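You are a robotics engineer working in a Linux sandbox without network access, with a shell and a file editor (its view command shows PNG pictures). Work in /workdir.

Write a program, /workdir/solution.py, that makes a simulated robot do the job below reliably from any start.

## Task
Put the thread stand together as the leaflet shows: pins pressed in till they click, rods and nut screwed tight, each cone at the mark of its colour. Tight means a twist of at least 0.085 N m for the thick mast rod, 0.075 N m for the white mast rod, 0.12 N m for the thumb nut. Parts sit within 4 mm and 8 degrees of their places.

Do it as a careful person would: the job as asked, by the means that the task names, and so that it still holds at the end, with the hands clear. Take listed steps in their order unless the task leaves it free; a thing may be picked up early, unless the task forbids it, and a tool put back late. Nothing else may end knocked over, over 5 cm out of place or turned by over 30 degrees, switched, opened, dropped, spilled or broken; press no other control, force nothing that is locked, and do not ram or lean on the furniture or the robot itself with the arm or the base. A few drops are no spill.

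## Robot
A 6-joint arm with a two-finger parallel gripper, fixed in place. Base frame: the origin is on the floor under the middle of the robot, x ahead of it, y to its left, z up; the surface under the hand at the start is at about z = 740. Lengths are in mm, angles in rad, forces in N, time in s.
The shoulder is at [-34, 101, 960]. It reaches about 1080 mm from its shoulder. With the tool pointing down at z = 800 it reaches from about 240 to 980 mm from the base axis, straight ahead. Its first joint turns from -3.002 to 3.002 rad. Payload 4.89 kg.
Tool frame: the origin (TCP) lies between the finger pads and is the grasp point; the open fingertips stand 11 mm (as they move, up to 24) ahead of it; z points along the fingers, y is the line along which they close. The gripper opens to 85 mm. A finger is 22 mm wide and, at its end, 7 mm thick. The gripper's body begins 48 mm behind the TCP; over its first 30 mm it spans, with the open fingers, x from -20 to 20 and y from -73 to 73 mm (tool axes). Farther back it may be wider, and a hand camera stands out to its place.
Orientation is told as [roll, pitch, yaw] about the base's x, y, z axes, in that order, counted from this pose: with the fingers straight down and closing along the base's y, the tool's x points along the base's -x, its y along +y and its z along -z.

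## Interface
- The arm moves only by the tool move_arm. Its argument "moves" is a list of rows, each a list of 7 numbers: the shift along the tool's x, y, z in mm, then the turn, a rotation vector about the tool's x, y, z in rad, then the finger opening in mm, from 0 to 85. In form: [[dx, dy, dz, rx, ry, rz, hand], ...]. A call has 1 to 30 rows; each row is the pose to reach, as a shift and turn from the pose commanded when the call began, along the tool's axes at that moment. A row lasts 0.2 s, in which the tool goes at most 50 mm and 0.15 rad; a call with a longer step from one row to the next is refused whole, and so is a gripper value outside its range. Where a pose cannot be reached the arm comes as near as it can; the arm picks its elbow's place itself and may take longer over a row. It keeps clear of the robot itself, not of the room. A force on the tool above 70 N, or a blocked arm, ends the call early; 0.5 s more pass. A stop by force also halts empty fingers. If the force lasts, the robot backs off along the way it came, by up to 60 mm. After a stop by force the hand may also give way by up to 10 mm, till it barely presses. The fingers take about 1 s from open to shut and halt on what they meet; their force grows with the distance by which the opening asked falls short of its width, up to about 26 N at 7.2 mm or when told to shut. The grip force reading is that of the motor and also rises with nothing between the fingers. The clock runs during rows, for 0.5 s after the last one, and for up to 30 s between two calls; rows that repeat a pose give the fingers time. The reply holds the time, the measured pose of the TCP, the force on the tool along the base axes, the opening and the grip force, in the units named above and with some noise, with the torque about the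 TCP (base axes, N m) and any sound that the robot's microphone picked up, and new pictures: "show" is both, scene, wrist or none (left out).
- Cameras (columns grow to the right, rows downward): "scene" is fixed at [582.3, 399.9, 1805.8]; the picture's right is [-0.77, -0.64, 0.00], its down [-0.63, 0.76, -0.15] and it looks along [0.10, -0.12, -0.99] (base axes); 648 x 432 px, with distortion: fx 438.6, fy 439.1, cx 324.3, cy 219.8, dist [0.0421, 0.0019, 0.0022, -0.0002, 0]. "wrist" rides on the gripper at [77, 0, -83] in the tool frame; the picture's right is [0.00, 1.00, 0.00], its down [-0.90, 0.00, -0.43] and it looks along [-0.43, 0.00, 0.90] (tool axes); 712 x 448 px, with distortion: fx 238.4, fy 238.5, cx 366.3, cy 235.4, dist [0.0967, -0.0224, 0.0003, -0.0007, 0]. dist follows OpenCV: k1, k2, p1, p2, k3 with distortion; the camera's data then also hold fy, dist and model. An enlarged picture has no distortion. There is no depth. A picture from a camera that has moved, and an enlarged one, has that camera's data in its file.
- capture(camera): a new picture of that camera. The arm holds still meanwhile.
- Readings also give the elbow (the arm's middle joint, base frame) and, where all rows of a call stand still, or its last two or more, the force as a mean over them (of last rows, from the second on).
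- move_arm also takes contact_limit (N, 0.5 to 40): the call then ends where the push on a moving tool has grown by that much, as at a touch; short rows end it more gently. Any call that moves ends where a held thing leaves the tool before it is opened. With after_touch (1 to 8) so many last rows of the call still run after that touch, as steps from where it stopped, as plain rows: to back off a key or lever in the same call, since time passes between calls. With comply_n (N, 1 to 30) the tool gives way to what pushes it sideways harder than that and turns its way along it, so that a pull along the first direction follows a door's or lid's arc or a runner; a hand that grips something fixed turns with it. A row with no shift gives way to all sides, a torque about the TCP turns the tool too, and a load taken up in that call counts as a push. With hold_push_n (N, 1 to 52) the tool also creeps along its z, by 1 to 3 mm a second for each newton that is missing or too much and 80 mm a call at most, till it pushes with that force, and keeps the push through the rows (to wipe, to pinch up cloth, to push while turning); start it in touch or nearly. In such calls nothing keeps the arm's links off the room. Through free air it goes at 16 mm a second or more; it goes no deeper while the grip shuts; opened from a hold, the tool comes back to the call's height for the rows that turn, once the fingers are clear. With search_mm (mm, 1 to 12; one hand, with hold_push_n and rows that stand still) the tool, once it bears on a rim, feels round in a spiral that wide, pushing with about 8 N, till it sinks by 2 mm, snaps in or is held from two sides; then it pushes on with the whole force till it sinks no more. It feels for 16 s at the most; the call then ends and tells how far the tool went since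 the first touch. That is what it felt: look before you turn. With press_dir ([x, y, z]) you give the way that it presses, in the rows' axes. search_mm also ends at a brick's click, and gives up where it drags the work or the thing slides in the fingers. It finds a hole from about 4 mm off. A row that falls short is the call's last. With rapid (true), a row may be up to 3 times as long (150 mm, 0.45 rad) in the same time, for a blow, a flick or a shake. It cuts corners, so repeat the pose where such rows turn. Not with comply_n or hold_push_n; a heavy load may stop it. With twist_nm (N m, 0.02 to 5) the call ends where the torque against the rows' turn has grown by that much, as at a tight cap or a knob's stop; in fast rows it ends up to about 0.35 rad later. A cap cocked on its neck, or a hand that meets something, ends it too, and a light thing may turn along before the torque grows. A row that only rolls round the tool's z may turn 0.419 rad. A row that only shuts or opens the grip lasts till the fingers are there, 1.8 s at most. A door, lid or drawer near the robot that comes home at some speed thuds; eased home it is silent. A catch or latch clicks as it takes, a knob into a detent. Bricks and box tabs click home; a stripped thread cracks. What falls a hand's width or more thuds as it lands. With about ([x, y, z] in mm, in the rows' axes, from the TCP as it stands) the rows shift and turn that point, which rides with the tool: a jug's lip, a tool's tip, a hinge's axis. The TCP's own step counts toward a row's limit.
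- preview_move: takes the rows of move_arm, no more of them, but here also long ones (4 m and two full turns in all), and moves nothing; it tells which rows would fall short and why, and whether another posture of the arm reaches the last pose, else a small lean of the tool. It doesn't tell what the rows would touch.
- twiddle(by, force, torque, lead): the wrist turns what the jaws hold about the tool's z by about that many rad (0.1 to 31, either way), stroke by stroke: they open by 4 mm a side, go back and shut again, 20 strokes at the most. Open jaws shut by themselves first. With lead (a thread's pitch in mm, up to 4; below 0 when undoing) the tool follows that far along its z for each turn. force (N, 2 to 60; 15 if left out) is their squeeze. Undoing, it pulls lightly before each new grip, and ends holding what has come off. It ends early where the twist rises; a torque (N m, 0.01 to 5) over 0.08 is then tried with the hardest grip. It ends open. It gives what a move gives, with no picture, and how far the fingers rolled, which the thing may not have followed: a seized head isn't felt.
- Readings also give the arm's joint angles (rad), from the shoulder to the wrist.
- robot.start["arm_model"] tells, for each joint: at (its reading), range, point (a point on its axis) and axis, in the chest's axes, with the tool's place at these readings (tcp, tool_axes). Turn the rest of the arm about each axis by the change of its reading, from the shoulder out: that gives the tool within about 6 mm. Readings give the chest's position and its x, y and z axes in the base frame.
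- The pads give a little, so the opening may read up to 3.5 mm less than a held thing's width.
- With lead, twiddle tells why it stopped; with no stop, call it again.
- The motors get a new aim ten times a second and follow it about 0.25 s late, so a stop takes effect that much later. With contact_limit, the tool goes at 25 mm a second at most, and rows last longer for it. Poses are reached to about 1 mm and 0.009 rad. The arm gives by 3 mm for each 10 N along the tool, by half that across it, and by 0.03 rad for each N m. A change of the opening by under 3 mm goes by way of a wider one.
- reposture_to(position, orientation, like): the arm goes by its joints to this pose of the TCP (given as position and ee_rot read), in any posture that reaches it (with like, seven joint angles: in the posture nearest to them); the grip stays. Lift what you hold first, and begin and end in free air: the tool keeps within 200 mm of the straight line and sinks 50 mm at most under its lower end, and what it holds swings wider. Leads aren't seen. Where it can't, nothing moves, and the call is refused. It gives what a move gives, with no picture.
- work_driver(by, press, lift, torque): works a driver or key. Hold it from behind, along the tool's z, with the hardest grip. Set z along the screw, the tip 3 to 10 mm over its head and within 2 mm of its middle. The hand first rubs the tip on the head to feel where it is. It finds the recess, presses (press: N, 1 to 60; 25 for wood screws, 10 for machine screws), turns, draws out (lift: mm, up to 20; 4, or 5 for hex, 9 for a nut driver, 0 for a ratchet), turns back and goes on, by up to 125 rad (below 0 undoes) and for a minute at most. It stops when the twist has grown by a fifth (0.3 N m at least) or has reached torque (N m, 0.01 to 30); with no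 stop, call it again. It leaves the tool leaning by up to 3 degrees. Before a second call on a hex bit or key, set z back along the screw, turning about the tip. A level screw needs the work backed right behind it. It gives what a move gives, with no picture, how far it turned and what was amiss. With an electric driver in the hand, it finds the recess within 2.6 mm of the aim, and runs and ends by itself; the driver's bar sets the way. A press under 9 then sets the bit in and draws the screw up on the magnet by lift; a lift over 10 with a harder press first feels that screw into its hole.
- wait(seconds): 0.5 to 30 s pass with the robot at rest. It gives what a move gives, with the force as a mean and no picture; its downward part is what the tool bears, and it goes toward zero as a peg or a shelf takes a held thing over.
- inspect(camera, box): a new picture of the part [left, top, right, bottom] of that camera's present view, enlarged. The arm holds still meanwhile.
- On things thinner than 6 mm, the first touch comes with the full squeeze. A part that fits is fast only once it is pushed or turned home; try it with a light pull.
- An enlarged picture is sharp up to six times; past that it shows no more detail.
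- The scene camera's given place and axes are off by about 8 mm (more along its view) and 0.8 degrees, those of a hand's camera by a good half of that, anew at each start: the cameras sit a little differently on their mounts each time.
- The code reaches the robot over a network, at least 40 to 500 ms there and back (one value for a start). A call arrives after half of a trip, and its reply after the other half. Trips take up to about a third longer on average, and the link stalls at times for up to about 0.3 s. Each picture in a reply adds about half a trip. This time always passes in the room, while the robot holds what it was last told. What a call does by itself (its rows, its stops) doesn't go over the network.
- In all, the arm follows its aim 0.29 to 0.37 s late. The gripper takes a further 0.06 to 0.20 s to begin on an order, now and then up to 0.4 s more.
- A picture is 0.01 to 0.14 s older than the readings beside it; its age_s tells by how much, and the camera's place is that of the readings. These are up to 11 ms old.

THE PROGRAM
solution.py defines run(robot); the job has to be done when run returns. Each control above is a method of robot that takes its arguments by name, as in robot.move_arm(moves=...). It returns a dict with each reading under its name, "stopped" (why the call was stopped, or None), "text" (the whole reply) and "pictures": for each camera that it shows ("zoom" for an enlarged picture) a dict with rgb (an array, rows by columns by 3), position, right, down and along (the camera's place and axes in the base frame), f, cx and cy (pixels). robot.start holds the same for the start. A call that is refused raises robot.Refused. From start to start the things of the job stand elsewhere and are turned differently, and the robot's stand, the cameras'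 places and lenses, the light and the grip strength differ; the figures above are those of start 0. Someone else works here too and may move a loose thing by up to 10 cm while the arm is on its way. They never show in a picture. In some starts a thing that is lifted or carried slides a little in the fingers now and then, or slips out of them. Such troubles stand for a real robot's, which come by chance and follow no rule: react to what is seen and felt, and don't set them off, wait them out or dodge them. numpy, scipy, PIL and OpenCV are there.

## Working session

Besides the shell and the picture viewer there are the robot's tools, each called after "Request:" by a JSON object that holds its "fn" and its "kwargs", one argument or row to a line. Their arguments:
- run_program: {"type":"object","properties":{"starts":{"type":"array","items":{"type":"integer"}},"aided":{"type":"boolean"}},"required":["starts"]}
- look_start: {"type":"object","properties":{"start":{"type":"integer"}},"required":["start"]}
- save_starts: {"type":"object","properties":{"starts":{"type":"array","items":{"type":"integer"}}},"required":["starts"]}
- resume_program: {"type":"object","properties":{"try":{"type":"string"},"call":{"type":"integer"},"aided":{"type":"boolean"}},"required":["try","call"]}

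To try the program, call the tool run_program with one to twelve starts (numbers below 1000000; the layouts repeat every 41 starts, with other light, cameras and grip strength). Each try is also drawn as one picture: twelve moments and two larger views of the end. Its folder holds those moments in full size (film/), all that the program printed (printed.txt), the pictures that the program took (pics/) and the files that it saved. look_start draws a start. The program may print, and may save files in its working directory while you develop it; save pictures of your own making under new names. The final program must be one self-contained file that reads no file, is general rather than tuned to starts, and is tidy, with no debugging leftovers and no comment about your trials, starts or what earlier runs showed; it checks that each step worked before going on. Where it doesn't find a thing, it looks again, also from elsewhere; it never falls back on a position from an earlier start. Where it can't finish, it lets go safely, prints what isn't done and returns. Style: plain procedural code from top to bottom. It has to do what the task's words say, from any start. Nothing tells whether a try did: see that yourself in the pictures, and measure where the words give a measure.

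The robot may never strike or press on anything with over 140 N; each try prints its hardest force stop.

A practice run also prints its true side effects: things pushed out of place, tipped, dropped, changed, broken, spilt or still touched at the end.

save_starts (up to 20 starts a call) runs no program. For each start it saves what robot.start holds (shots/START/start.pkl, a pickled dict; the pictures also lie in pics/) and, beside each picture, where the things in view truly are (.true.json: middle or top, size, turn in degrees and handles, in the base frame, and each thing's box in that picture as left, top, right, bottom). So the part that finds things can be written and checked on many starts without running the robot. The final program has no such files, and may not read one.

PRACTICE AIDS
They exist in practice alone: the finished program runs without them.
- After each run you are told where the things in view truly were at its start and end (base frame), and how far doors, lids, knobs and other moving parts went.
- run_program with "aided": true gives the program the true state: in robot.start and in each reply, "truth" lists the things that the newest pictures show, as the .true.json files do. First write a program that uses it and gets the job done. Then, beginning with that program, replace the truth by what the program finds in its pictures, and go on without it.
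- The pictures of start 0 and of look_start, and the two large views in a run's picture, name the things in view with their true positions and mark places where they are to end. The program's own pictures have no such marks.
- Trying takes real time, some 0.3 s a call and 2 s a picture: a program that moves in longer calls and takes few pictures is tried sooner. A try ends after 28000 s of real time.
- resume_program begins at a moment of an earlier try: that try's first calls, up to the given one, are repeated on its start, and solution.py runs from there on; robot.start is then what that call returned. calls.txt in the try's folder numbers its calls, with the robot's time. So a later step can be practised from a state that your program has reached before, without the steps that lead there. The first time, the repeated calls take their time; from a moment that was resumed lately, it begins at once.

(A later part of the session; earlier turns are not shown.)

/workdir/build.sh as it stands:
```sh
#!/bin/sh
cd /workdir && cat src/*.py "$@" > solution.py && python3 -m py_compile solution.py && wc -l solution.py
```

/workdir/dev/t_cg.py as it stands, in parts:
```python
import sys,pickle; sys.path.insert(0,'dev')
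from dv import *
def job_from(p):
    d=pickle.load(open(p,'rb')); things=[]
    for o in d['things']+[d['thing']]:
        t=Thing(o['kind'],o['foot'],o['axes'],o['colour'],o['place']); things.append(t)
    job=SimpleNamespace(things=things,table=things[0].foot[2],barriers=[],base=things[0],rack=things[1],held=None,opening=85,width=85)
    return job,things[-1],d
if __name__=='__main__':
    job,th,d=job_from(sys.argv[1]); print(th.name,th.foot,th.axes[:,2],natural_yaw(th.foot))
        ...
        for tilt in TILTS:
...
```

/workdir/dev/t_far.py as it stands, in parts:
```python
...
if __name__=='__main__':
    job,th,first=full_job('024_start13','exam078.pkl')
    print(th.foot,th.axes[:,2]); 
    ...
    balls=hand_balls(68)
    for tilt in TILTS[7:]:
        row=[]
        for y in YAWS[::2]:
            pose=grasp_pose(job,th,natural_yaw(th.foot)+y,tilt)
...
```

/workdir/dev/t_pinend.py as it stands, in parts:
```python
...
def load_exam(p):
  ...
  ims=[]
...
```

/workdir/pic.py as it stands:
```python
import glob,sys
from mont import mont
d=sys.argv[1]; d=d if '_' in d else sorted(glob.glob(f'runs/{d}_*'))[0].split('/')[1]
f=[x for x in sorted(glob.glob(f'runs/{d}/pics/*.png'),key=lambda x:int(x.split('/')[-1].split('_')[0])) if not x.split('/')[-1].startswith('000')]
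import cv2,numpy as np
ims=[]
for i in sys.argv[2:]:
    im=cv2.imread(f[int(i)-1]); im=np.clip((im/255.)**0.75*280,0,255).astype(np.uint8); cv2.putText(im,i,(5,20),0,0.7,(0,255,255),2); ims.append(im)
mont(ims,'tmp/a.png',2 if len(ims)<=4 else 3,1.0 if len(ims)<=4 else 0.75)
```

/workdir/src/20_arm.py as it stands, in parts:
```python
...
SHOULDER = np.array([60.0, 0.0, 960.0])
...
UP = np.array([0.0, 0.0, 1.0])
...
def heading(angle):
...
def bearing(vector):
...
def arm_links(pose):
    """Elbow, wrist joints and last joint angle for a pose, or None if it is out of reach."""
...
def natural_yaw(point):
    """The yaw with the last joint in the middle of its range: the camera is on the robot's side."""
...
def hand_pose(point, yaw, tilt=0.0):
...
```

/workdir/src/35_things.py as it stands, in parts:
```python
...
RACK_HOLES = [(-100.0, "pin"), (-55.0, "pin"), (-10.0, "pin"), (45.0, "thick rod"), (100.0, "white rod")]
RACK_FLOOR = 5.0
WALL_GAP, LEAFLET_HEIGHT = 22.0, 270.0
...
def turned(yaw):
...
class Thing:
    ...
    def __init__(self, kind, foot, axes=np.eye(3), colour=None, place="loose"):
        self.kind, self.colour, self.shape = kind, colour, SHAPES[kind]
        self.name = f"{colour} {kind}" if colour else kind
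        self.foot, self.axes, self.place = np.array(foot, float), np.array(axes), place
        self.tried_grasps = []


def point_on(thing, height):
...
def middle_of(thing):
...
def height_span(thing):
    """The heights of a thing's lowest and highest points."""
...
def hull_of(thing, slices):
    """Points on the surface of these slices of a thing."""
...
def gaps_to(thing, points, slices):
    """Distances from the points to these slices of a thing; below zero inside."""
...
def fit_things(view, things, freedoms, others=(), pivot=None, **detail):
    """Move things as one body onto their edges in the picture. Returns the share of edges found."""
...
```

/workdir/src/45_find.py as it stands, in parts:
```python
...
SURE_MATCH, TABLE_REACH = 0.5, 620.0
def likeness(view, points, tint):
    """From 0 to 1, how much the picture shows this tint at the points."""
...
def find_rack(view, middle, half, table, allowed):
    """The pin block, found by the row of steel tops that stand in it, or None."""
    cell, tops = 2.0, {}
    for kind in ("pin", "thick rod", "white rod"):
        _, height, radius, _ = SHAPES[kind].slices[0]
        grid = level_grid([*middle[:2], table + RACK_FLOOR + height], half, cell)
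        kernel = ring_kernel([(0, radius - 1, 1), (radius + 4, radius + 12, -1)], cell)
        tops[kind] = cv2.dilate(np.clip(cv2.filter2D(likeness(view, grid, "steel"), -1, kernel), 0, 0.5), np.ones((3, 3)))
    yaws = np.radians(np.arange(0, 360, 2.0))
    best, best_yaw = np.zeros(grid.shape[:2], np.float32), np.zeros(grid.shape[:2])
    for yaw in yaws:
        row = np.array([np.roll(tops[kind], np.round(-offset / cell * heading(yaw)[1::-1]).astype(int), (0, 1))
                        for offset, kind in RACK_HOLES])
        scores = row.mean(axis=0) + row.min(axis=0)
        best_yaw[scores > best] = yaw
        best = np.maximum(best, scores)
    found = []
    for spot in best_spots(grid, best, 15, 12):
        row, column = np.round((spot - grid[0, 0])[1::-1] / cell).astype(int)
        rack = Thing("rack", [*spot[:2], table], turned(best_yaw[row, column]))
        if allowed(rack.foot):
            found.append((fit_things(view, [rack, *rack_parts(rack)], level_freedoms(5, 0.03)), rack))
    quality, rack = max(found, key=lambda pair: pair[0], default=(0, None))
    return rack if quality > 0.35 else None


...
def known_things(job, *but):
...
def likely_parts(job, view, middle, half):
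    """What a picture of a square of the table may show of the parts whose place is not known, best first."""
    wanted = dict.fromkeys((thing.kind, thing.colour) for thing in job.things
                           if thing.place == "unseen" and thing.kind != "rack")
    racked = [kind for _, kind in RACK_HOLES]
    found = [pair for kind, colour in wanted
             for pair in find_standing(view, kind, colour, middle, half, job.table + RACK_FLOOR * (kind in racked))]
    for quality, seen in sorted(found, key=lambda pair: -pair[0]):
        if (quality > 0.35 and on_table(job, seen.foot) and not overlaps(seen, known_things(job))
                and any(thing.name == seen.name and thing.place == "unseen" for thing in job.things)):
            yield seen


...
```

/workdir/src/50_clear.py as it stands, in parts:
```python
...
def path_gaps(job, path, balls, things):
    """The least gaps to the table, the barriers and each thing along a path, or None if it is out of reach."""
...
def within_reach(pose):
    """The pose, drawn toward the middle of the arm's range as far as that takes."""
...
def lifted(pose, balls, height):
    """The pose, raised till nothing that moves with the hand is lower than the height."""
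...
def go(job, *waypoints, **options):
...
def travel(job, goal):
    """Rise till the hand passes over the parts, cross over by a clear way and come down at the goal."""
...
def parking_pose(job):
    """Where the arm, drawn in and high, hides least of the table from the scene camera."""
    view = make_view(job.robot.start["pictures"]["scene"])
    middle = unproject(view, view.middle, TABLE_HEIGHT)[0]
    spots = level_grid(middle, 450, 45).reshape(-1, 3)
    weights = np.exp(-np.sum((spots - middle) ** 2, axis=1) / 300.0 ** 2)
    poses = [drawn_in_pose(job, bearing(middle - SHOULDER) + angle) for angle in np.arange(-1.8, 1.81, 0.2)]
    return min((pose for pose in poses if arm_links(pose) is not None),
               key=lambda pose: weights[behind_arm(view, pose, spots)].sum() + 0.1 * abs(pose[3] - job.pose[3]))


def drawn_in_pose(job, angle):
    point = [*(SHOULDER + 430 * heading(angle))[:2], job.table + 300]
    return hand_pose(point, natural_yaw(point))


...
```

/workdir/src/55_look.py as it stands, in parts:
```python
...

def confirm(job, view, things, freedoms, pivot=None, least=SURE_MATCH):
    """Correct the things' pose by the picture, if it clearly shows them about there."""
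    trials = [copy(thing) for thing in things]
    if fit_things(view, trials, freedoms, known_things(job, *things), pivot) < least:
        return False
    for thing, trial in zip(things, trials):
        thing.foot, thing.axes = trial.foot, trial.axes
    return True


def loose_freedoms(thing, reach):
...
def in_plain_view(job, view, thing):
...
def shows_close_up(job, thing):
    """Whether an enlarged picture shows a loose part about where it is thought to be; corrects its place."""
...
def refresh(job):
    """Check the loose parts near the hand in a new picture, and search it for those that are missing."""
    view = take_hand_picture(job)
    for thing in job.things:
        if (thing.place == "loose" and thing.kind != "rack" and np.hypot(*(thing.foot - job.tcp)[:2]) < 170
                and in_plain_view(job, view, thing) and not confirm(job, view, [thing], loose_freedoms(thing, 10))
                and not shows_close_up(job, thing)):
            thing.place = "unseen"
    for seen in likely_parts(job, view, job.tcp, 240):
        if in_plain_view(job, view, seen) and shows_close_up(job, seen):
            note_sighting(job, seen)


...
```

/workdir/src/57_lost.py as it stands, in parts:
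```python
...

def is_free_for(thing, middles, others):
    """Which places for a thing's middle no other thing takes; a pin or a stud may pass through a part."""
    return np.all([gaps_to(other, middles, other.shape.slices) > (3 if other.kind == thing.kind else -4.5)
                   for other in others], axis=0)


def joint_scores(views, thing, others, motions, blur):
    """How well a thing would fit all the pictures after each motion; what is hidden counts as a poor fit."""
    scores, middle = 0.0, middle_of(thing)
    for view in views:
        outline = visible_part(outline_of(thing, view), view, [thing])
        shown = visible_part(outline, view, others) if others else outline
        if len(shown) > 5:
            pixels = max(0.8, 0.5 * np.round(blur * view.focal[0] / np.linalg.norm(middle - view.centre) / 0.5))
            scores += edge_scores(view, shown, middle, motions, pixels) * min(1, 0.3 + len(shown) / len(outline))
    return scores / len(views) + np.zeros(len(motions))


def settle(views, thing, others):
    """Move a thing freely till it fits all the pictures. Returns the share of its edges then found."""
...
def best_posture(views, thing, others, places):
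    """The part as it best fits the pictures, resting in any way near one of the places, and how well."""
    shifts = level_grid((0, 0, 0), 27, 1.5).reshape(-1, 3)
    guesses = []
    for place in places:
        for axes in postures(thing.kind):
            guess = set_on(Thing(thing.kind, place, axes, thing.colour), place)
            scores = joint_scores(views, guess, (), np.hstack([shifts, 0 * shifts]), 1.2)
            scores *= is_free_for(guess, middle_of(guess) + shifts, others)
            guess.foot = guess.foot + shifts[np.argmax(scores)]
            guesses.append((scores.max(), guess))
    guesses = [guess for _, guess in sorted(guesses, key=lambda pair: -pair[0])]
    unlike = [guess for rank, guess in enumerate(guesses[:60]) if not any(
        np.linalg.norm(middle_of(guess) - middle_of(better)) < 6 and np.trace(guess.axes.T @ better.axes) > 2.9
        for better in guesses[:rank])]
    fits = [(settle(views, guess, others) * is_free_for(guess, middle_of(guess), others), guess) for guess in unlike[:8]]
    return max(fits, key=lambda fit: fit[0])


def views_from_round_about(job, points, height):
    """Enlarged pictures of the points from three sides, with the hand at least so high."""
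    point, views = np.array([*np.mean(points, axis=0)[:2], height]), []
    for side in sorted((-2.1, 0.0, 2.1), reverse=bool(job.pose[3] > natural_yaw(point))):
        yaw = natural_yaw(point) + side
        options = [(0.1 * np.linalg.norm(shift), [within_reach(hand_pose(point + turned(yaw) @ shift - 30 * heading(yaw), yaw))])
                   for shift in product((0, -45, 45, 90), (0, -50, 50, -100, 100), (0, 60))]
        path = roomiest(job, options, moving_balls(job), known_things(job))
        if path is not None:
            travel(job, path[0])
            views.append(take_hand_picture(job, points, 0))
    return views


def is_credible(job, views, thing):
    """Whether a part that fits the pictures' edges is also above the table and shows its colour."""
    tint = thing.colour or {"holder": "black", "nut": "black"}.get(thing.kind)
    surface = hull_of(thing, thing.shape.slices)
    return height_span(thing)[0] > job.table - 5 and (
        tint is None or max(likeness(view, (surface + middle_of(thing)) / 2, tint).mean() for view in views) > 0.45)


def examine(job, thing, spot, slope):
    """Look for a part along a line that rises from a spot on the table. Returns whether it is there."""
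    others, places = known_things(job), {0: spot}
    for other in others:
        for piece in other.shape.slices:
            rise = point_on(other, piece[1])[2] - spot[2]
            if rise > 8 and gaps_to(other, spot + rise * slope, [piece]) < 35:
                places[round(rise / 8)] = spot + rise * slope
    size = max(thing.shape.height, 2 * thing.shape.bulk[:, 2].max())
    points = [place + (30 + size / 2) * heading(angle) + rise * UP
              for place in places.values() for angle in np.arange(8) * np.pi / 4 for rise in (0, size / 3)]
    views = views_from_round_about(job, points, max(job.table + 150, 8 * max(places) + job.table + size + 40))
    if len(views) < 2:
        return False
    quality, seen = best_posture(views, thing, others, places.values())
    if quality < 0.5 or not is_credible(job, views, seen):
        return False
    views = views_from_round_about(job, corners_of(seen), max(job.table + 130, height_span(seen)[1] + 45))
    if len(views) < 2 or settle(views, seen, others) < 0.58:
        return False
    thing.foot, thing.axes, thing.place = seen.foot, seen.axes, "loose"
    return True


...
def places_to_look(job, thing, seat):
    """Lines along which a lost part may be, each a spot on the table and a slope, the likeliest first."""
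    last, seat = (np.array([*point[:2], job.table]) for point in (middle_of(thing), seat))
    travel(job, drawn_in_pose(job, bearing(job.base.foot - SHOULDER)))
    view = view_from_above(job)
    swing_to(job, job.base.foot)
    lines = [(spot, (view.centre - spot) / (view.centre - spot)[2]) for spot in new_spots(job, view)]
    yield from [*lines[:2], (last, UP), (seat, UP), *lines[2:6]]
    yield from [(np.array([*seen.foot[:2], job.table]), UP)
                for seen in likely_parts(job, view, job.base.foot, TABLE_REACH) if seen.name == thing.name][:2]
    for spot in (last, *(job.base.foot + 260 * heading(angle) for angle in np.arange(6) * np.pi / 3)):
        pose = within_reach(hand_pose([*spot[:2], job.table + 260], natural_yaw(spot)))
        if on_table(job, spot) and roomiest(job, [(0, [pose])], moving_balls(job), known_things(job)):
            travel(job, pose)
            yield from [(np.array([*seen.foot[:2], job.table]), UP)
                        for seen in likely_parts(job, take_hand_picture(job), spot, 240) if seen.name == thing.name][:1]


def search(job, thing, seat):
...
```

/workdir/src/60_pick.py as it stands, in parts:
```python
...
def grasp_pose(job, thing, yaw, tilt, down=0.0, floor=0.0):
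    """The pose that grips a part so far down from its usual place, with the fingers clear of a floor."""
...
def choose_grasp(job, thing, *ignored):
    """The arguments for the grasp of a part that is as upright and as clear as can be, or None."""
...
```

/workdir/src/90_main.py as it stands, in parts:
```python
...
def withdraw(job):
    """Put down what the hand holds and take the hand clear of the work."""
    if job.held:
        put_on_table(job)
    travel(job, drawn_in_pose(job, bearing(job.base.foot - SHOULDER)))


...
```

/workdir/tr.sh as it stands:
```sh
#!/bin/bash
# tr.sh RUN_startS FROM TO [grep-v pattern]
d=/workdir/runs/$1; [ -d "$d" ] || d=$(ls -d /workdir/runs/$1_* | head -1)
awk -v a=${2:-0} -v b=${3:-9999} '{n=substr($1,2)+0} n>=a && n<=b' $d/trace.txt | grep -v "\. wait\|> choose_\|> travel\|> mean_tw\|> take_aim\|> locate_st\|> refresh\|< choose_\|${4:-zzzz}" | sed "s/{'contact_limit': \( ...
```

```bash
cd /workdir && python3 - <<'EOF'
p='src/50_clear.py'; s=open(p).read()
s=s.replace('''    return min((pose for pose in poses if arm_links(pose) is not None),
               key=lambda pose: weights''','''    return min((pose for pose in poses if pose is not None),
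               key=lambda pose: weights''')
i=s.index('def drawn_in_pose')
s=s[:i]+'''def drawn_in_pose(job, angle, farthest=500):
    """The hand high up and as near to the shoulder as the robot's post allows at this bearing, or None."""
    points = [[*(SHOULDER + radius * heading(angle))[:2], job.table + 300] for radius in np.arange(430, farthest, 10)]
    poses = [hand_pose(point, natural_yaw(point)) for point in points]
    return next((pose for pose in poses if arm_links(pose) is not None), None)


def swing_to(job, point):
    """Draw the arm in and swing it round toward a point."""
    farthest = max(500, np.hypot(*(job.tcp - SHOULDER)[:2]))
    angles = np.linspace(bearing(job.tcp - SHOULDER), bearing(point[:3] - SHOULDER), 60)
    poses = [drawn_in_pose(job, angle, farthest) for angle in angles]
    go(job, *(pose for pose in poses if pose is not None))


def draw_back(job):
    """Take the hand up and in, from wherever it is among the things."""
    travel(job, drawn_in_pose(job, np.clip(bearing(job.base.foot - SHOULDER), -1.4, 1.9)))


'''
open(p,'w').write(s)
for p in ('src/57_lost.py','src/90_main.py'):
    s=open(p).read(); s=s.replace("travel(job, drawn_in_pose(job, bearing(job.base.foot - SHOULDER)))","draw_back(job)"); open(p,'w').write(s)
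EOF
./build.sh dev/trace.py; python3 - <<'EOF'
import json,glob,numpy as np
for s in range(20):
    d=json.load(open(glob.glob(f'/workdir/shots/{s}/**/*scene*.true.json',recursive=True)[0]))
    r=[(round(np.arctan2(t['centre'][1],t['centre'][0]-60),2),t['name']) for t in d['things'] if any(k in t['name'] for k in('cone','pin','rod','nut','ring','stand base'))]
    print(s,[x[0] for x in r if 'base' in x[1]],min(r)[0],max(r)[0],end=' | ')
EOF
echo; grep -n "" runs/025_start13/trace.txt | sed -n '/\[420\]/,/\[422\]/p' | cut -c1-200 | head; sed -i 's/024_start13/025_start13/; s/exam078.pkl/exam096.pkl/' dev/t_far.py; ls runs/025_start13/exam* | head -4
```

```text
1990 solution.py
0 [np.float64(0.38)] 0.03 0.87 | 1 [np.float64(0.45)] -0.26 0.85 | 2 [np.float64(1.19)] 0.69 1.53 | 3 [np.float64(0.5)] 0.09 0.9 | 4 [np.float64(0.54)] -0.11 0.91 | 5 [np.float64(0.41)] 0.04 0.74 | 6 [np.float64(-1.3)] -1.74 -0.9 | 7 [np.float64(0.42)] -0.03 0.88 | 8 [np.float64(-0.44)] -0.95 -0.11 | 9 [np.float64(0.5)] -0.18 0.91 | 10 [np.float64(0.57)] -0.11 0.89 | 11 [np.float64(1.09)] 0.35 1.65 | 12 [np.float64(1.2)] 0.59 1.49 | 13 [np.float64(0.5)] 0.21 0.85 | 14 [np.float64(0.28)] -0.28 0.68 | 15 [np.float64(0.42)] -0.5 0.78 | 16 [np.float64(1.0)] 0.5 1.47 | 17 [np.float64(0.51)] -0.18 0.86 | 18 [np.float64(0.54)] 0.2 0.97 | 19 [np.float64(1.24)] 0.73 1.54 | 
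733:[420]     confirm pic 72 <green cone seated [720.5 340.7 756.6] lean0.0> q=0.91 moved=[ 0.4 -0.4  0. ] true-est=[-0.5  0.3 -1.1] ttilt=0 tyaw=2.0
734:[420] < do_step None 52s
735:[420] > do_step red cone
736:[420]   > pick_up <red cone loose [924.6 644.6 740.1] lean0.0>
737:[421]     . move 1  t=848.2 p=[716.2, 339.1, 883.7] F=[0.2, 0.11, -0.15] Tz=0.01 w=68.3  
738:[421]     > grasp_or_make_room <red cone loose [924.6 644.6 740.1] lean0.0>
739:[421]     ! grasp_or_make_room there is no room to grip the red cone
740:[421]   ! pick_up there is no room to grip the red cone
741:[421] ! do_step there is no room to grip the red cone
742:[421] > do_step red cone
runs/025_start13/exam084.pkl
runs/025_start13/exam087.pkl
runs/025_start13/exam090.pkl
runs/025_start13/exam105.pkl
```

```bash
cd /workdir && sed -i 's/exam096.pkl/exam090.pkl/; s/for tilt in TILTS\[7:\]/for tilt in (.75,.8,.85,.9,.95,1.0,1.05,1.1,1.15)/; s/for y in YAWS\[::2\]/for y in YAWS[13:23]/' dev/t_far.py && cat >> dev/t_far.py <<'EOF'
    print(choose_grasp(job,th)); 
    pose=grasp_pose(job,th,natural_yaw(th.foot)+0.17,0.9); print(pose,lifted(pose,balls,job.table+104))
    print([(o.name,round(g)) for o,g in zip(known_things(job,th),path_gaps(job,[pose],balls,known_things(job,th))[2:])])
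EOF
python3 dev/t_far.py
```

```text
[924.55 644.08 740.1 ] [0. 0. 1.]
[[ -0.16  -0.99   0.   855.53]]
[[   -0.8      0.13     0.59   327.82]
 [   -0.16    -0.99     0.     270.71]
 [    0.16     0.99    -0.    -708.78]
 [   -0.99     0.16    -0.     948.74]
 [    0.       0.       1.   -1010.1 ]]
[[   0.16    0.99   -0.   -833.53]
 [  -0.99    0.16   -0.    295.18]]
0.75    .        .        .        .        .        .        .        .        .        .    
0.80    .        .        .        .        .        .        .        .        .        .    
0.85    .        .        .        .     41/36/-15    .        .        .        .        .    
0.90    .        .        .     34/32/-29 34/36/-29 34/41/-23    .        .        .        .    
0.95    .        .        .     27/32/-40 27/37/-44 27/41/-35    .        .        .        .    
1.00    .        .        .     20/32/-47 20/37/-56 20/42/-45    .        .        .        .    
1.05    .        .        .     14/33/-52 14/37/-63 14/42/-52    .        .        .        .    
1.10    .        .        .     2/33/-53 2/37/-67 4/42/-54    .        .        .        .    
1.15    .        .        .     -12/33/-53 -12/38/-69 -10/43/-56    .        .        .        .    
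None
[917.35 638.25 803.56   0.69   0.9 ] [917.35 638.25 873.42   0.69   0.9 ]
[('base', 46), ('rack', 100), ('thick rod', -27), ('pin', 3), ('pin', 20), ('pin', -1), ('holder', 19), ('holder', 41), ('holder', 26), ('green cone', -7), ('blue cone', -29), ('white rod', 1000), ('ring', 1000), ('nut', 148)]
```

```bash
cd /workdir && grep -E "SIGHTED|confirm|CONFIRM" runs/025_start42/trace.txt | grep -E "pin|rack" | head -40 | cut -c1-190; ./tr.sh 025_start42 209 215 | cut -c1-220
```

```text
[29]   SIGHTED <rack loose [685.6 140.6 740.3] lean0.0> true-est=[-2.6 -0.6 -0.3] ttilt=0 tyaw=-99.0
[29]   SIGHTED <pin loose [586.6 155.  745.3] lean0.0> true-est=[-2.6  1.  -0.3] ttilt=0 tyaw=-99.0
[29]   SIGHTED <pin loose [631.2 148.5 745.3] lean0.0> true-est=[-2.2  0.5 -0.3] ttilt=0 tyaw=-99.0
[29]   SIGHTED <pin loose [675.7 142.1 745.3] lean0.0> true-est=[-2.7 -0.1 -0.3] ttilt=0 tyaw=-99.0
[35]       confirm pic 18 <pin loose [628.4 150.1 745.3] lean0.0> q=0.63 moved=[-2.7  1.6  0. ] true-est=[ 0.6 -1.1 -0.3] ttilt=0 tyaw=-99.0
[35]       confirm pic 18 <pin loose [674.  143.  745.3] lean0.0> q=0.80 moved=[-1.7  0.9  0. ] true-est=[-1.  -1.  -0.3] ttilt=0 tyaw=-99.0
[142]       confirm pic 24 <pin loose [584.6 157.  745.3] lean0.0> q=0.79 moved=[-2.1  2.   0. ] true-est=[-0.6 -1.  -0.3] ttilt=0 tyaw=-99.0
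[142]       confirm pic 24 <pin loose [624.5 149.6 745.3] lean0.0> q=0.68 moved=[-3.9 -0.5  0. ] true-est=[ 4.5 -0.6 -0.3] ttilt=0 tyaw=-99.0
[142]       confirm pic 24 <pin loose [681.4 135.5 745.3] lean0.0> q=0.63 moved=[ 7.4 -7.6  0. ] true-est=[-8.4  6.5 -0.3] ttilt=0 tyaw=-99.0
[143]     confirm pic 25 <pin loose [584.1 156.8 745.3] lean0.0> q=1.00 moved=[-0.5 -0.1  0. ] true-est=[-0.1 -0.8 -0.3] ttilt=0 tyaw=-99.0
[143]     confirm pic 25 <pin loose [584.1 156.8 745.3] lean0.0> q=1.00 moved=[-0. -0.  0.] true-est=[-0.1 -0.8 -0.3] ttilt=0 tyaw=-99.0
[173]     confirm pic 28 <pin seated [658.6 348.1 745.3] lean0.2> q=1.00 moved=[0. 0. 0.] true-est=[-0.6 -1.2 -0.3] ttilt=0 tyaw=-137.0
[179]       confirm pic 29 <pin loose [629.1 150.1 745.3] lean0.0> q=0.78 moved=[4.6 0.5 0. ] true-est=[-0.1 -1.1 -0.3] ttilt=0 tyaw=-99.0
[179]       confirm pic 29 <pin loose [672.3 125.3 745.3] lean0.0> q=0.76 moved=[ -9.1 -10.2   0. ] true-est=[ 0.7 16.7 -0.3] ttilt=0 tyaw=-99.0
[180]     confirm pic 30 <pin loose [628.6 150.2 745.3] lean0.0> q=1.00 moved=[-0.4  0.1  0. ] true-est=[ 0.4 -1.2 -0.3] ttilt=0 tyaw=-99.0
[180]     confirm pic 30 <pin loose [628.6 150.2 745.3] lean0.0> q=1.00 moved=[ 0. -0.  0.] true-est=[ 0.4 -1.2 -0.3] ttilt=0 tyaw=-99.0
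[209]     confirm pic 33 <pin seated [643.8 259.2 745.3] lean0.7> q=1.00 moved=[0. 0. 0.] true-est=[-0.4 -0.4 -0.3] ttilt=1 tyaw=-89.0
[213]       UNCONFIRMED pic 34 <pin loose [672.3 125.3 745.3] lean0.0> q=0.32 moved=[0. 0. 0.] true-est=[ 0.7 17.7 -0.3] ttilt=0 tyaw=-99.0
[214]       UNCONFIRMED pic 35 <pin loose [672.3 125.3 745.3] lean0.0> q=0.46 moved=[0. 0. 0.] true-est=[ 0.7 17.7 -0.3] ttilt=0 tyaw=-99.0
[245]     UNCONFIRMED pic 52 <pin loose [678.4 305.7 773.4] lean1.0> q=0.00 moved=[0. 0. 0.] true-est=[-20.3  41.9 -28.4] ttilt=0 tyaw=-137.0
[467]     confirm pic 175 <pin loose [682.6 292.7 771.9] lean7.4> q=0.81 moved=[ 2.  -2.1  0. ] true-est=[-40.4 -38.1 -26.6] ttilt=1 tyaw=-89.0
[467]     confirm pic 175 <pin loose [682.2 293.  771.9] lean7.4> q=0.57 moved=[-0.4  0.4  0. ] true-est=[-25.   49.5 -26.6] ttilt=0 tyaw=-137.0
[589]     UNCONFIRMED pic 238 <pin loose [680.8 295.5 771.8] lean0.1> q=0.00 moved=[0. 0. 0.] true-est=[-37.8 -36.4 -26.8] ttilt=1 tyaw=-89.0
[209] confirm pic 33 <pin seated [643.8 259.2 745.3] lean0.7> q=1.00 moved=[0. 0. 0.] true-est=[-0.4 -0.4 -0.3] ttilt=1
[209] < do_step None 80s
[209] > do_step pin
[209] > pick_up <pin loose [672.3 125.3 745.3] lean0.0>
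[210] m 1 p=[643.7 259.1 860.9] F=[0.27 -0.16 -0.01] w=25.7 
[210] > grasp_or_make_room <pin loose [672.3 125.3 745.3] lean0.0>
[210] < grasp_or_make_room [-0.014 0.000 0 0] 0s
[211] m 3 L6 p=[643.4 259.4 868.5] F=[0.6 -0.4 0.6] w=25.7 
[212] m 7 p=[672.5 124.2 868.6] F=[-0.8 -1.0 0.5] w=25.7 
[213] UNCONFIRMED pic 34 <pin loose [672.3 125.3 745.3] lean0.0> q=0.32 moved=[0. 0. 0.] true-est=[ 0.7 17.7 -0.3] ttilt=0
[214] UNCONFIRMED pic 35 <pin loose [672.3 125.3 745.3] lean0.0> q=0.46 moved=[0. 0. 0.] true-est=[ 0.7 17.7 -0.3] ttilt=0
[214] confirm pic 35 <white rod loose [781.6 125.4 745.3] lean0.0> q=0.80 moved=[-0.3 0.4 0. ] true-est=[ 0.4 -0.4 -0.3] ttilt=0
[214] ! pick_up the pin is not where it was seen
[214] ! do_step the pin is not where it was seen
[214] > do_step pin
[214] > search <pin unseen [672.3 125.3 745.3] lean0.0> [728.2 290.7 740.3]
[215] m 1 p=[672.5 124.4 868.6] F=[-0.07 0.22 -0.03] w=84.9 
```

```bash
cd /workdir && python3 - <<'EOF'
import glob,re,numpy as np,collections
T=collections.defaultdict(list);F=collections.defaultdict(list)
for f in glob.glob('runs/02[1-5]_*/trace.txt'):
    for l in open(f):
        m=re.search(r'POSTURE pic (\d+) q=([\d.]+) <(.*?) (loose|unseen).*true-est=\[(.*?)\]',l)
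        if m:
            e=np.linalg.norm([float(x) for x in m.group(5).split()]); k=m.group(3).split()[-1]
            (T if e<5 else F)[k].append(float(m.group(2)))
for k in set(T)|set(F): print(k,'true',sorted(T[k])[:12],len(T[k]),'false',sorted(F[k])[-8:],len(F[k]))
EOF
grep -E "POSTURE|NOTE|> examine" runs/025_start42/trace.txt | cut -c1-170 | sed 's/   */ /g' | head -50
```

```text
rod true [0.76, 0.78, 0.79, 0.79, 0.8, 0.8, 0.8, 0.8, 0.81, 0.83, 0.88, 0.88] 16 false [] 0
holder true [0.84, 0.84, 0.87, 0.88, 0.88, 0.88, 0.9, 0.9, 0.91, 0.92] 10 false [0.63, 0.64, 0.68, 0.68, 0.7, 0.72, 0.73, 0.8] 60
ring true [0.63, 0.66, 0.66, 0.68] 4 false [0.21, 0.21] 2
nut true [0.88] 1 false [0.29, 0.4, 0.47, 0.48] 4
cone true [0.68, 0.8, 0.8, 0.81, 0.83, 0.89, 0.89, 0.89, 0.9, 0.9, 0.9, 0.91] 25 false [0.33, 0.33, 0.33, 0.34, 0.35, 0.36, 0.36, 0.4] 44
pin true [0.63, 0.65, 0.66, 0.68, 0.69, 0.71, 0.75, 0.78, 0.85, 0.87, 0.88, 0.92] 14 false [0.61, 0.61, 0.62, 0.64, 0.69, 0.78, 0.81, 0.82] 22
[227] NOTE 2 spots
[227] > examine <pin unseen [672.3 125.3 745.3] lean0.0> [690.1 312.9 740.3] [-0.2 0.1 1. ]
[233] POSTURE pic 47 q=0.60 <pin loose [674.9 308. 773.2] lean6.5> 6 true-est=[-20. 41.6 -28. ] ttilt=0 tyaw=-137.0
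[239] NOTE found(lean1 true-est=[-20.3 41.9 -28.4] ttilt=0 )
[258] NOTE 2 spots
[258] > examine <pin unseen [678.4 305.7 773.4] lean1.0> [690.3 311.2 740.3] [-0.2 0.1 1. ]
[264] POSTURE pic 64 q=0.62 <pin loose [639.7 255.9 754.2] lean90.6> 6 true-est=[-19.1 -23.8 26.1] ttilt=1 tyaw=-89.0
[270] NOTE found(lean90 true-est=[-19.5 -21.6 24.7] ttilt=1 )
[284] NOTE 2 spots
[284] > examine <pin unseen [638.7 254.9 755.1] lean89.7> [690.2 313.2 740.3] [-0.2 0.1 1. ]
[290] POSTURE pic 79 q=0.69 <pin loose [698.8 320.1 748.7] lean85.1> 6 true-est=[-32.1 -35.5 28.3] ttilt=1 tyaw=-89.0
[296] NOTE found(lean86 true-est=[-30.6 -37. 27.5] ttilt=1 )
[310] NOTE 2 spots
[310] > examine <pin unseen [695.1 323.5 750.2] lean86.3> [690.1 312.9 740.3] [-0.2 0.1 1. ]
[316] POSTURE pic 94 q=0.50 <pin loose [676.4 294.8 761.2] lean0.3> 6 true-est=[-33.3 -35.6 -16.2] ttilt=1 tyaw=-89.0
[322] NOTE no
[322] > examine <pin unseen [695.1 323.5 750.2] lean86.3> [729.9 130.1 740.3] [-0.2 0.2 1. ]
[328] POSTURE pic 100 q=0.78 <pin loose [708.2 162.6 752.1] lean90.6> 2 true-est=[-69.7 -13.8 28.3] ttilt=0 tyaw=-99.0
[334] NOTE found(lean90 true-est=[-68.8 -14.7 30. ] ttilt=0 )
[348] NOTE 2 spots
[348] > examine <pin unseen [707.3 163.5 750.1] lean90.1> [690.3 311.2 740.3] [-0.2 0.1 1. ]
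[354] POSTURE pic 115 q=0.58 <pin loose [639.7 256.2 754.1] lean85.3> 6 true-est=[-19.6 -23.4 23. ] ttilt=1 tyaw=-89.0
[360] NOTE found(lean85 true-est=[-19.5 -22.1 23.5] ttilt=1 )
[374] NOTE 2 spots
[374] > examine <pin unseen [639.4 255. 753.6] lean85.2> [689.8 313.2 740.3] [-0.2 0.1 1. ]
[380] POSTURE pic 130 q=0.44 <pin loose [678.4 293.3 767.5] lean3.0> 6 true-est=[-33.8 -35.2 -22.5] ttilt=1 tyaw=-89.0
[380] NOTE no
[380] > examine <pin unseen [639.4 255. 753.6] lean85.2> [729.9 130.1 740.3] [-0.2 0.2 1. ]
[386] POSTURE pic 133 q=0.81 <pin loose [767.2 152.7 751.7] lean88.1> 2 true-est=[-59.7 -15.2 27.2] ttilt=0 tyaw=-99.0
[392] NOTE no
[392] > examine <pin unseen [639.4 255. 753.6] lean85.2> [662.5 281.1 740.3] [0. 0. 1.]
[398] POSTURE pic 139 q=0.49 <pin loose [633.7 252.1 754.1] lean85.1> 6 true-est=[-15.6 -17.5 22.9] ttilt=1 tyaw=-89.0
[398] NOTE no
[398] > examine <pin unseen [639.4 255. 753.6] lean85.2> [728.2 290.7 740.3] [0. 0. 1.]
[404] POSTURE pic 142 q=0.37 <pin loose [700.1 312.8 753.7] lean88.3> 2 true-est=[-74. 48.5 25.3] ttilt=0 tyaw=-137.0
[404] NOTE no
[414] > examine <pin unseen [639.4 255. 753.6] lean85.2> [209.8 414.8 740.3] [0. 0. 1.]
[420] POSTURE pic 150 q=0.51 <pin loose [214.7 419.8 746.9] lean93.5> 1 true-est=[477.6 -79.2 35.2] ttilt=0 tyaw=-137.0
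[426] NOTE no
[428] > examine <pin unseen [639.4 255. 753.6] lean85.2> [507.9 175. 740.3] [0. 0. 1.]
[434] POSTURE pic 157 q=0.49 <pin loose [489.7 149.4 741. ] lean91.3> 1 true-est=[136.1 79.1 39.7] ttilt=1 tyaw=-89.0
[434] NOTE no
[449] NOTE 2 spots
[449] > examine <pin unseen [639.4 255. 753.6] lean85.2> [690.1 312.9 740.3] [-0.2 0.1 1. ]
[455] POSTURE pic 170 q=0.54 <pin loose [681. 293.8 773.1] lean7.9> 6 true-est=[-23.4 48.4 -27.8] ttilt=0 tyaw=-137.0
[461] NOTE found(lean7 true-est=[-23.4 47.8 -26.6] ttilt=0 )
[484] NOTE 2 spots
[484] > examine <pin unseen [682.2 293. 771.9] lean7.4> [690.3 310.9 740.3] [-0.2 0.1 1. ]
[490] POSTURE pic 187 q=0.61 <pin loose [675.8 307.9 760.7] lean6.7> 6 true-est=[-13.7 38.8 -15.5] ttilt=0 tyaw=-137.0
[496] NOTE no
```

```bash
cd /workdir && python3 - <<'EOF'
p='src/57_lost.py'; s=open(p).read()
a=s.index('def is_free_for'); b=s.index('def joint_scores')
s=s[:a]+'''def is_free_for(thing, shifts, others):
    """After which shifts a part is not sunk in another thing.
    A pin or a stud may pass through a hollow part, and a pin or a rod may stand in a hole."""
    solid = thing.kind in RACKED
    shares = np.linspace(0.35 if thing.axes[2, 2] > 0.9 else 0.05, 0.95, 7) if solid else [0.5]
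    points = shifts[..., None, :] + [point_on(thing, share * thing.shape.height) for share in shares]
    return np.all([gaps_to(other, points, other.shape.slices).min(axis=-1)
                   > (3 if other.kind == thing.kind else 1 if solid else -4.5) for other in others], axis=0)


'''+s[b:]
s=s.replace("is_free_for(guess, middle_of(guess) + shifts, others)","is_free_for(guess, shifts, others)")
s=s.replace("    fits = [(settle(views, guess, others) * is_free_for(guess, middle_of(guess), others), guess) for guess in unlike[:8]]","    fits = [(settle(views, guess, others) * is_free_for(guess, np.zeros(3), others), guess) for guess in unlike[:8]]")
open(p,'w').write(s)
p='src/35_things.py'; s=open(p).read()
s=s.replace('RACK_FLOOR = 5.0','RACKED, RACK_FLOOR = ("pin", "thick rod", "white rod"), 5.0'); open(p,'w').write(s)
p='src/45_find.py'; s=open(p).read()
s=s.replace('    racked = [kind for _, kind in RACK_HOLES]\n','').replace('(kind in racked)','(kind in RACKED)').replace('for kind in ("pin", "thick rod", "white rod"):','for kind in RACKED:'); open(p,'w').write(s)
EOF
./build.sh dev/trace.py; cat > dev/t_solid.py <<'EOF'
import sys; sys.path.insert(0,'dev')
from t_pinend import *
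for p in sorted(glob.glob('runs/02[2-5]_*/exam*.pkl')):
    d=pickle.load(open(p,'rb'))
    if d['thing']['kind'] not in RACKED or 'wood' not in d: continue
    d,views,th,oth=load_exam(p)
    e=min([np.linalg.norm(np.array(t['centre'])-middle_of(th)) for t in d['truth'] if th.kind.split()[0] in t['name'] and 'block' not in t['name']] or [99])
    surf=hull_of(th,th.shape.slices); pts=np.array([point_on(th,h) for h in np.linspace(5,th.shape.height-5,15)])
    print(p[5:-4],th.kind,'TRUE ' if e<5 else 'false',f'lean{np.degrees(np.arccos(th.axes[2,2])):.0f} low{height_span(th)[0]-740:.0f}','free',int(is_free_for(th,np.zeros(3),oth)),'steel',np.round([likeness(v,pts,'steel').mean() for v in views],2),'wood',np.round([likeness(v,pts,'wood').mean() for v in views],2))
EOF
python3 dev/t_solid.py | awk '!/022_start12.*white/ || c++<2'
```

```text
1993 solution.py
022_start11/exam111 white rod TRUE  lean90 low19 free 1 steel [0.91 1.   0.95] wood [0. 0. 0.]
022_start12/exam044 pin TRUE  lean0 low0 free 1 steel [0.09 0.08 0.69] wood [0.75 0.85 0.03]
022_start12/exam068 pin TRUE  lean89 low16 free 1 steel [0.87 1.   0.98] wood [0. 0. 0.]
022_start12/exam229 white rod TRUE  lean90 low16 free 1 steel [0.64 0.99 0.98] wood [0. 0. 0.]
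022_start12/exam244 white rod TRUE  lean89 low15 free 1 steel [0.68 0.99 0.98] wood [0. 0. 0.]
022_start13/exam034 thick rod TRUE  lean90 low16 free 1 steel [0.99 1.   0.84] wood [0. 0. 0.]
022_start13/exam065 pin TRUE  lean0 low16 free 1 steel [0.78 0.64 0.9 ] wood [0.   0.04 0.  ]
022_start7/exam045 pin TRUE  lean89 low-1 free 1 steel [0.97 0.73 0.97] wood [0. 0. 0.]
022_start8/exam045 pin TRUE  lean89 low16 free 1 steel [0.99 0.87 0.98] wood [0. 0. 0.]
022_start8/exam076 pin TRUE  lean91 low19 free 1 steel [1.   0.93 0.98] wood [0. 0. 0.]
022_start9/exam027 thick rod TRUE  lean90 low-1 free 1 steel [0.99 0.88 0.97] wood [0. 0. 0.]
022_start9/exam058 pin TRUE  lean90 low16 free 1 steel [0.97 1.   0.84] wood [0. 0. 0.]
025_start42/exam047 pin false lean7 low33 free 0 steel [0.91 0.88 0.96] wood [0. 0. 0.]
025_start42/exam064 pin false lean91 low10 free 0 steel [0.78 0.74 0.8 ] wood [0. 0. 0.]
025_start42/exam079 pin false lean85 low5 free 0 steel [0.9  0.95 0.9 ] wood [0. 0. 0.]
025_start42/exam094 pin false lean0 low21 free 0 steel [0.92 0.9  0.88] wood [0. 0. 0.]
025_start42/exam100 pin false lean91 low7 free 0 steel [0.   0.   0.04] wood [0.   0.51 0.48]
025_start42/exam115 pin false lean85 low10 free 0 steel [0.8  0.79 0.82] wood [0. 0. 0.]
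025_start42/exam130 pin false lean3 low27 free 0 steel [0.91 0.89 0.91] wood [0. 0. 0.]
025_start42/exam133 pin false lean88 low8 free 0 steel [0. 0. 0.] wood [0.53 0.41 0.  ]
025_start42/exam139 pin false lean85 low10 free 0 steel [0.73 0.77 0.76] wood [0. 0. 0.]
025_start42/exam142 pin false lean88 low10 free 0 steel [0.52 0.51 0.52] wood [0. 0. 0.]
025_start42/exam150 pin false lean94 low-1 free 1 steel [0.18 0.75 0.59] wood [0.01 0.   0.  ]
025_start42/exam157 pin false lean91 low-4 free 1 steel [0.46 0.37 0.09] wood [0.37 0.52 0.85]
025_start42/exam170 pin false lean8 low33 free 0 steel [0.94 0.91 0.98] wood [0. 0. 0.]
025_start42/exam187 pin false lean7 low20 free 0 steel [0.92 0.96 0.95] wood [0. 0. 0.]
025_start42/exam193 pin false lean91 low8 free 0 steel [0.   0.   0.17] wood [0.   0.53 0.41]
025_start42/exam199 pin false lean3 low31 free 0 steel [0.84 0.88 0.92] wood [0. 0. 0.]
025_start42/exam205 pin false lean90 low6 free 0 steel [0.68 0.66 0.68] wood [0.07 0.   0.04]
025_start42/exam211 pin false lean85 low1 free 1 steel [0.85 0.92 0.91] wood [0.03 0.   0.  ]
025_start42/exam219 pin false lean89 low2 free 1 steel [0.33 0.29 0.48] wood [0.02 0.   0.  ]
025_start42/exam233 pin false lean1 low29 free 0 steel [0.96 0.91 0.92] wood [0. 0. 0.]
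```

```bash
cd /workdir && python3 - <<'EOF'
p='src/57_lost.py'; s=open(p).read()
s=s.replace('''    """Whether a part that fits the pictures' edges is also above the table and shows its colour."""
    tint = thing.colour or {"holder": "black", "nut": "black"}.get(thing.kind)
    surface = hull_of(thing, thing.shape.slices)
    return height_span(thing)[0] > job.table - 5 and (
        tint is None or max(likeness(view, (surface + middle_of(thing)) / 2, tint).mean() for view in views) > 0.45)
''','''    """Whether a part that fits the pictures' edges also has room where it is and shows its colour."""
    tint = thing.colour or ("black" if thing.kind in ("holder", "nut") else "steel")
    inside = (hull_of(thing, thing.shape.slices) + middle_of(thing)) / 2
    return (height_span(thing)[0] > job.table - 5 and is_free_for(thing, np.zeros(3), known_things(job))
            and (thing.kind == "ring" or max(likeness(view, inside, tint).mean() for view in views) > 0.45))
''')
s=s.replace("    if len(views) < 2 or settle(views, seen, others) < 0.58:","    if len(views) < 2 or settle(views, seen, others) < 0.58 or not is_credible(job, views, seen):")
s=s.replace('''    last, seat = (np.array([*point[:2], job.table]) for point in (middle_of(thing), seat))''','''    last, seat, first = (np.array([*point[:2], job.table]) for point in (middle_of(thing), seat, thing.first_foot))''')
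s=s.replace("    yield from [*lines[:2], (last, UP), (seat, UP), *lines[2:6]]","    yield from [*lines[:2], (last, UP), (seat, UP), (first, UP), *lines[2:6]]")
s=s.replace('''        options = [(0.1 * np.linalg.norm(shift), [within_reach(hand_pose(point + turned(yaw) @ shift - 30 * heading(yaw), yaw))])
                   for shift in product((0, -45, 45, 90), (0, -50, 50, -100, 100), (0, 60))]
''','''        shifts = product((0, -45, 45, 90), (0, -50, 50, -100, 100), (0, 60))
        options = [(0.1 * np.linalg.norm(shift),
                    [within_reach(hand_pose(point + turned(yaw) @ shift - 30 * heading(yaw), yaw))])
                   for shift in shifts]
''')
open(p,'w').write(s)
p='src/35_things.py'; s=open(p).read()
s=s.replace("        self.tried_grasps = []","        self.first_foot, self.tried_grasps = self.foot, []"); open(p,'w').write(s)
p='src/45_find.py'; s=open(p).read()
s=s.replace('''            thing.foot, thing.axes, thing.place = seen.foot, seen.axes, "loose"
            return
''','''            thing.foot, thing.first_foot, thing.axes, thing.place = seen.foot, seen.foot, seen.axes, "loose"
            return
'''); open(p,'w').write(s)
p='src/55_look.py'; s=open(p).read()
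s=s.replace('''def confirm(job, view, things, freedoms, pivot=None, least=SURE_MATCH):
    """Correct the things' pose by the picture, if it clearly shows them about there."""
    trials = [copy(thing) for thing in things]
    if fit_things(view, trials, freedoms, known_things(job, *things), pivot) < least:
        return False
''','''def confirm(job, view, things, freedoms, farthest=np.inf):
    """Correct the things' pose by the picture, if it clearly shows them about there."""
    trials = [copy(thing) for thing in things]
    quality = fit_things(view, trials, freedoms, known_things(job, *things))
    if quality < SURE_MATCH or np.linalg.norm(trials[0].foot - things[0].foot) > farthest:
        return False
''')
s=s.replace('''                and in_plain_view(job, view, thing) and not confirm(job, view, [thing], loose_freedoms(thing, 10))
                and not shows_close_up(job, thing)):''','''                and in_plain_view(job, view, thing) and not confirm(job, view, [thing], loose_freedoms(thing, 6), 3.0)
                and not shows_close_up(job, thing)):''')
open(p,'w').write(s)
EOF
grep -n "confirm(" src/*.py | cut -c1-170; python3 - <<'EOF'
import glob,re,numpy as np,collections
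# how far do coarse confirms move things, and does it help
R=[]
for f in glob.glob('/workdir/runs/02[45]_*/trace.txt'):
    inref=False
    for l in open(f):
        if '> refresh' in l: inref=True; pic=None; continue
        m=re.search(r'(confirm|UNCONFIRMED) pic (\d+) <(.*?) loose.*q=([\d.]+) moved=\[(.*?)\] true-est=\[(.*?)\]',l)
        if m and inref:
            if pic is None: pic=m.group(2)
            if pic==m.group(2) and m.group(1)=='confirm':
                mv=np.array(m.group(5).split(),float); e=np.array(m.group(6).split(),float)
                R.append((m.group(3).split()[-1],np.linalg.norm(mv[:2]),np.linalg.norm(e[:2]),np.linalg.norm((e+mv)[:2])))
for k in set(r[0] for r in R):
    a=np.array([r[1:] for r in R if r[0]==k]); print(k,len(a),'moved>3:',(a[:,0]>3).sum(),'err after',np.round(np.percentile(a[:,1],[50,90,100]),1),'before',np.round(np.percentile(a[:,2],[50,90,100]),1))
EOF
```

```text
src/55_look.py:9:def confirm(job, view, things, freedoms, farthest=np.inf):
src/55_look.py:32:    return all(confirm(job, view, [thing], loose_freedoms(thing, reach)) for reach in (9, 2))
src/55_look.py:40:                and in_plain_view(job, view, thing) and not confirm(job, view, [thing], loose_freedoms(thing, 6), 3.0)
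src/55_look.py:61:    if confirm(job, take_hand_picture(job, corners_of(job.base, 0), 0), stand, level_freedoms(6, 0.04)):
src/70_fit.py:208:    confirm(job, take_hand_picture(job, corners_of(thing)), [thing], level_freedoms(4))
src/70_fit.py:254:    if not (confirm(job, view, [thing], freedoms) and is_in_place(job, step)):
cone 104 moved>3: 6 err after [0.9 1.4 2.2] before [1.2 2.7 6. ]
rod 51 moved>3: 1 err after [0.9 1.5 1.9] before [1.5 3.1 3.3]
ring 40 moved>3: 4 err after [1.  1.5 1.9] before [1.2 3.4 5. ]
holder 72 moved>3: 4 err after [1.  1.7 2.4] before [1.4 2.9 6.4]
nut 39 moved>3: 4 err after [0.9 1.3 1.6] before [1.1 3.2 5.2]
pin 112 moved>3: 21 err after [ 1.2  3.1 55.5] before [ 1.5  3.1 56. ]
```

```bash
cd /workdir && grep -n "check_stand" runs/025_start48/trace.txt | head -3; sed -n '/> check_stand/,$p' runs/025_start48/trace.txt | grep -v "\. move" | cut -c1-200 | head -30; echo; sed -n '/> do_step nut/,$p' runs/025_start43/trace.txt | grep -E "twid|mean_twist [0-9-]|screw_tight|confirm|come_over" | cut -c1-250 | sed 's/   */ /g' | awk '/mean_twist/{printf "%s ",$4; next}{print}'
```

```text
1165:[694] > check_stand [thick rod pin pin pin]
1172:[698] ! check_stand the base has been moved
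1173:[698] > check_stand [thick rod pin pin pin]
[694] > check_stand [thick rod pin pin pin]
[695]   > travel [ 643.   262.3 1010. ]/0.21/0.00
[696]   > locate_stand
[697]     UNCONFIRMED pic 100 <base done [643.  262.3 740. ] lean0.0> q=0.40 moved=[0. 0. 0.] true-est=[ 1.  -1.3  0. ] ttilt=0 tyaw=-101.0
[698]   ! locate_stand the base has been moved
[698] ! check_stand the base has been moved
[698] > check_stand [thick rod pin pin pin]
[699]   > travel [ 644.1  260.3 1010. ]/0.21/0.00
[700]   > locate_stand
[701]     UNCONFIRMED pic 102 <base done [644.1 260.3 740. ] lean0.0> q=0.35 moved=[0. 0. 0.] true-est=[-0.1  0.7  0. ] ttilt=0 tyaw=-101.0
[702]   ! locate_stand the base has been moved
[702] ! check_stand the base has been moved
[702] > travel [ 452.7  175.1 1040. ]/0.10/0.00

[621] confirm pic 97 <nut loose [609.6 453.9 739.9] lean0.0> q=0.72 moved=[ 0.2 -0. 0. ] true-est=[0.4 0.1 0.1] ttilt=0 tyaw=-146.0
[622] confirm pic 98 <nut loose [609.4 453.7 739.9] lean0.0> q=0.89 moved=[-0.1 -0.2 0. ] true-est=[0.6 0.3 0.1] ttilt=0 tyaw=-146.0
[622] confirm pic 98 <nut loose [609.4 453.7 739.9] lean0.0> q=0.89 moved=[ 0. -0. 0.] true-est=[0.6 0.3 0.1] ttilt=0 tyaw=-146.0
[624] confirm pic 99 <nut loose [609.4 453.8 739.9] lean0.0> q=0.96 moved=[0. 0.1 0. ] true-est=[0.6 0.2 0.1] ttilt=0 tyaw=-146.0
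[624] confirm pic 99 <nut loose [609.4 453.8 739.9] lean0.0> q=0.96 moved=[ 0. -0. 0.] true-est=[0.6 0.2 0.1] ttilt=0 tyaw=-146.0
[630] confirm pic 100 <base done [316.6 636.6 739.9] lean0.0> q=0.66 moved=[0.4 0.3 0. ] true-est=[0.4 0.4 0.1] ttilt=0 tyaw=-66.0
[658] > screw_tight nut
[658] > come_over <nut seated [316. 637.4 934.9] lean0.0> 2.192
[662] confirm pic 103 <nut seated [316.2 636.1 934.9] lean0.0> q=0.93 moved=[ 0.1 -1.2 0. ] true-est=[ 0.8 0.9 -0.9] ttilt=0 tyaw=106.0
[664] . twid 0 {'by': 25, 'force': 25, 'torque': 0.08, 'lead': 1.0} t=1403.1 p=[317.1, 636.9, 960.4] F=[0.04, 0.06, 0.01] Tz=0.0 w=38.2 ['fingers rolled: 19.548', 'strokes: 7']
[665] . twid 0 {'by': 25, 'force': 25, 'torque': 0.08, 'lead': 1.0} t=1475.3 p=[316.9, 637.5, 958.4] F=[0.07, -0.23, 0.02] Tz=0.02 w=38.6 the twist at the wrist rose to the torque asked for ['fingers rolled: 14.765', 'strokes: 7']
8 0.010 6 0.075 6 0.033 6 0.082 6 0.100 6 0.108 6 0.125 6 0.118 6 0.125 6 0.135 6 0.152 6 0.150 6 0.155 6 0.168 6 0.157 6 0.147 6 0.142 6 0.153 6 0.162 6 0.152 6 0.145 6 0.163 6 0.130 6 0.117 6 0.153 6 0.152 6 0.097 6 0.048 [882] ! screw_tight the nut does not get tight
[882] > screw_tight nut
[882] > come_over <nut seated [316.2 636.1 928.9] lean0.0> 2.191
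[885] confirm pic 104 <nut seated [316.1 636.2 928.9] lean0.0> q=0.92 moved=[-0.1 0.1 0. ] true-est=[0.9 0.8 0.1] ttilt=0 tyaw=-120.0
[887] . twid 0 {'by': 25, 'force': 25, 'torque': 0.08, 'lead': 1.0} t=1729.5 p=[317.0, 636.8, 955.5] F=[0.17, 0.09, -0.15] Tz=0.01 w=38.4 the twist at the wrist rose to the torque asked for ['fingers rolled: 0.0', 'strokes: 2']
8 -0.005 6 0.143 6 0.093 6 0.087 6 0.043 6 0.037 6 0.162 6 0.165 6 0.180 6 0.160 6 0.165 [974] < screw_tight None 250s
[975] confirm pic 105 <nut seated [315.5 635.5 928.9] lean0.0> q=0.96 moved=[-0.5 -1.9 0. ] true-est=[1.5 0.5 0.1] ttilt=0 tyaw=-125.0
[978] confirm pic 106 <base done [316.3 635.6 739.9] lean0.0> q=0.63 moved=[-0.4 -1.1 0. ] true-est=[0.7 0.4 0.1] ttilt=0 tyaw=-67.0
[979] confirm pic 107 <red cone done [274.1 665.9 756.4] lean0.0> q=0.76 moved=[-0.2 -0.6 0. ] true-est=[ 0.9 1.1 -0.9] ttilt=0 tyaw=-133.0
[980] confirm pic 108 <green cone done [309.3 583.6 756.4] lean0.0> q=0.80 moved=[-1. -0.3 0. ] true-est=[ 0.7 0.4 -0.9] ttilt=0 tyaw=-19.0
[981] confirm pic 109 <blue cone done [363.2 656.8 756.4] lean0.0> q=0.79 moved=[-0.7 0.3 0. ] true-est=[ 0.8 1.2 -0.9] ttilt=0 tyaw=-27.0
[982] confirm pic 110 <ring done [314.9 635.4 916.9] lean0.0> q=0.61 moved=[-0.8 -0.8 0. ] true-est=[1.1 0.6 0.1] ttilt=0 tyaw=-157.0
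[983] confirm pic 111 <nut done [315.6 635.6 928.9] lean0.0> q=0.91 moved=[-0.1 -0.7 0. ] true-est=[1.4 0.4 0.1] ttilt=0 tyaw=-125.0
```

```bash
cd /workdir && python3 pic.py 025_start48 100 101 && grep -h "<base done" runs/02[45]_*/trace.txt | grep -oE "q=[0-9.]+" | sort | uniq -c | head -22 | awk '{printf "%s:%s ",$2,$1}'
```

```text
q=0.08:1 q=0.10:1 q=0.35:1 q=0.40:1 q=0.56:1 q=0.59:1 q=0.60:2 q=0.61:4 q=0.62:2 q=0.63:6 q=0.64:8 q=0.65:5 q=0.66:8 q=0.67:11 q=0.68:5 q=0.69:6 q=0.70:4 q=0.71:12 q=0.72:8 q=0.73:3 q=0.74:9 q=0.75:9 
```

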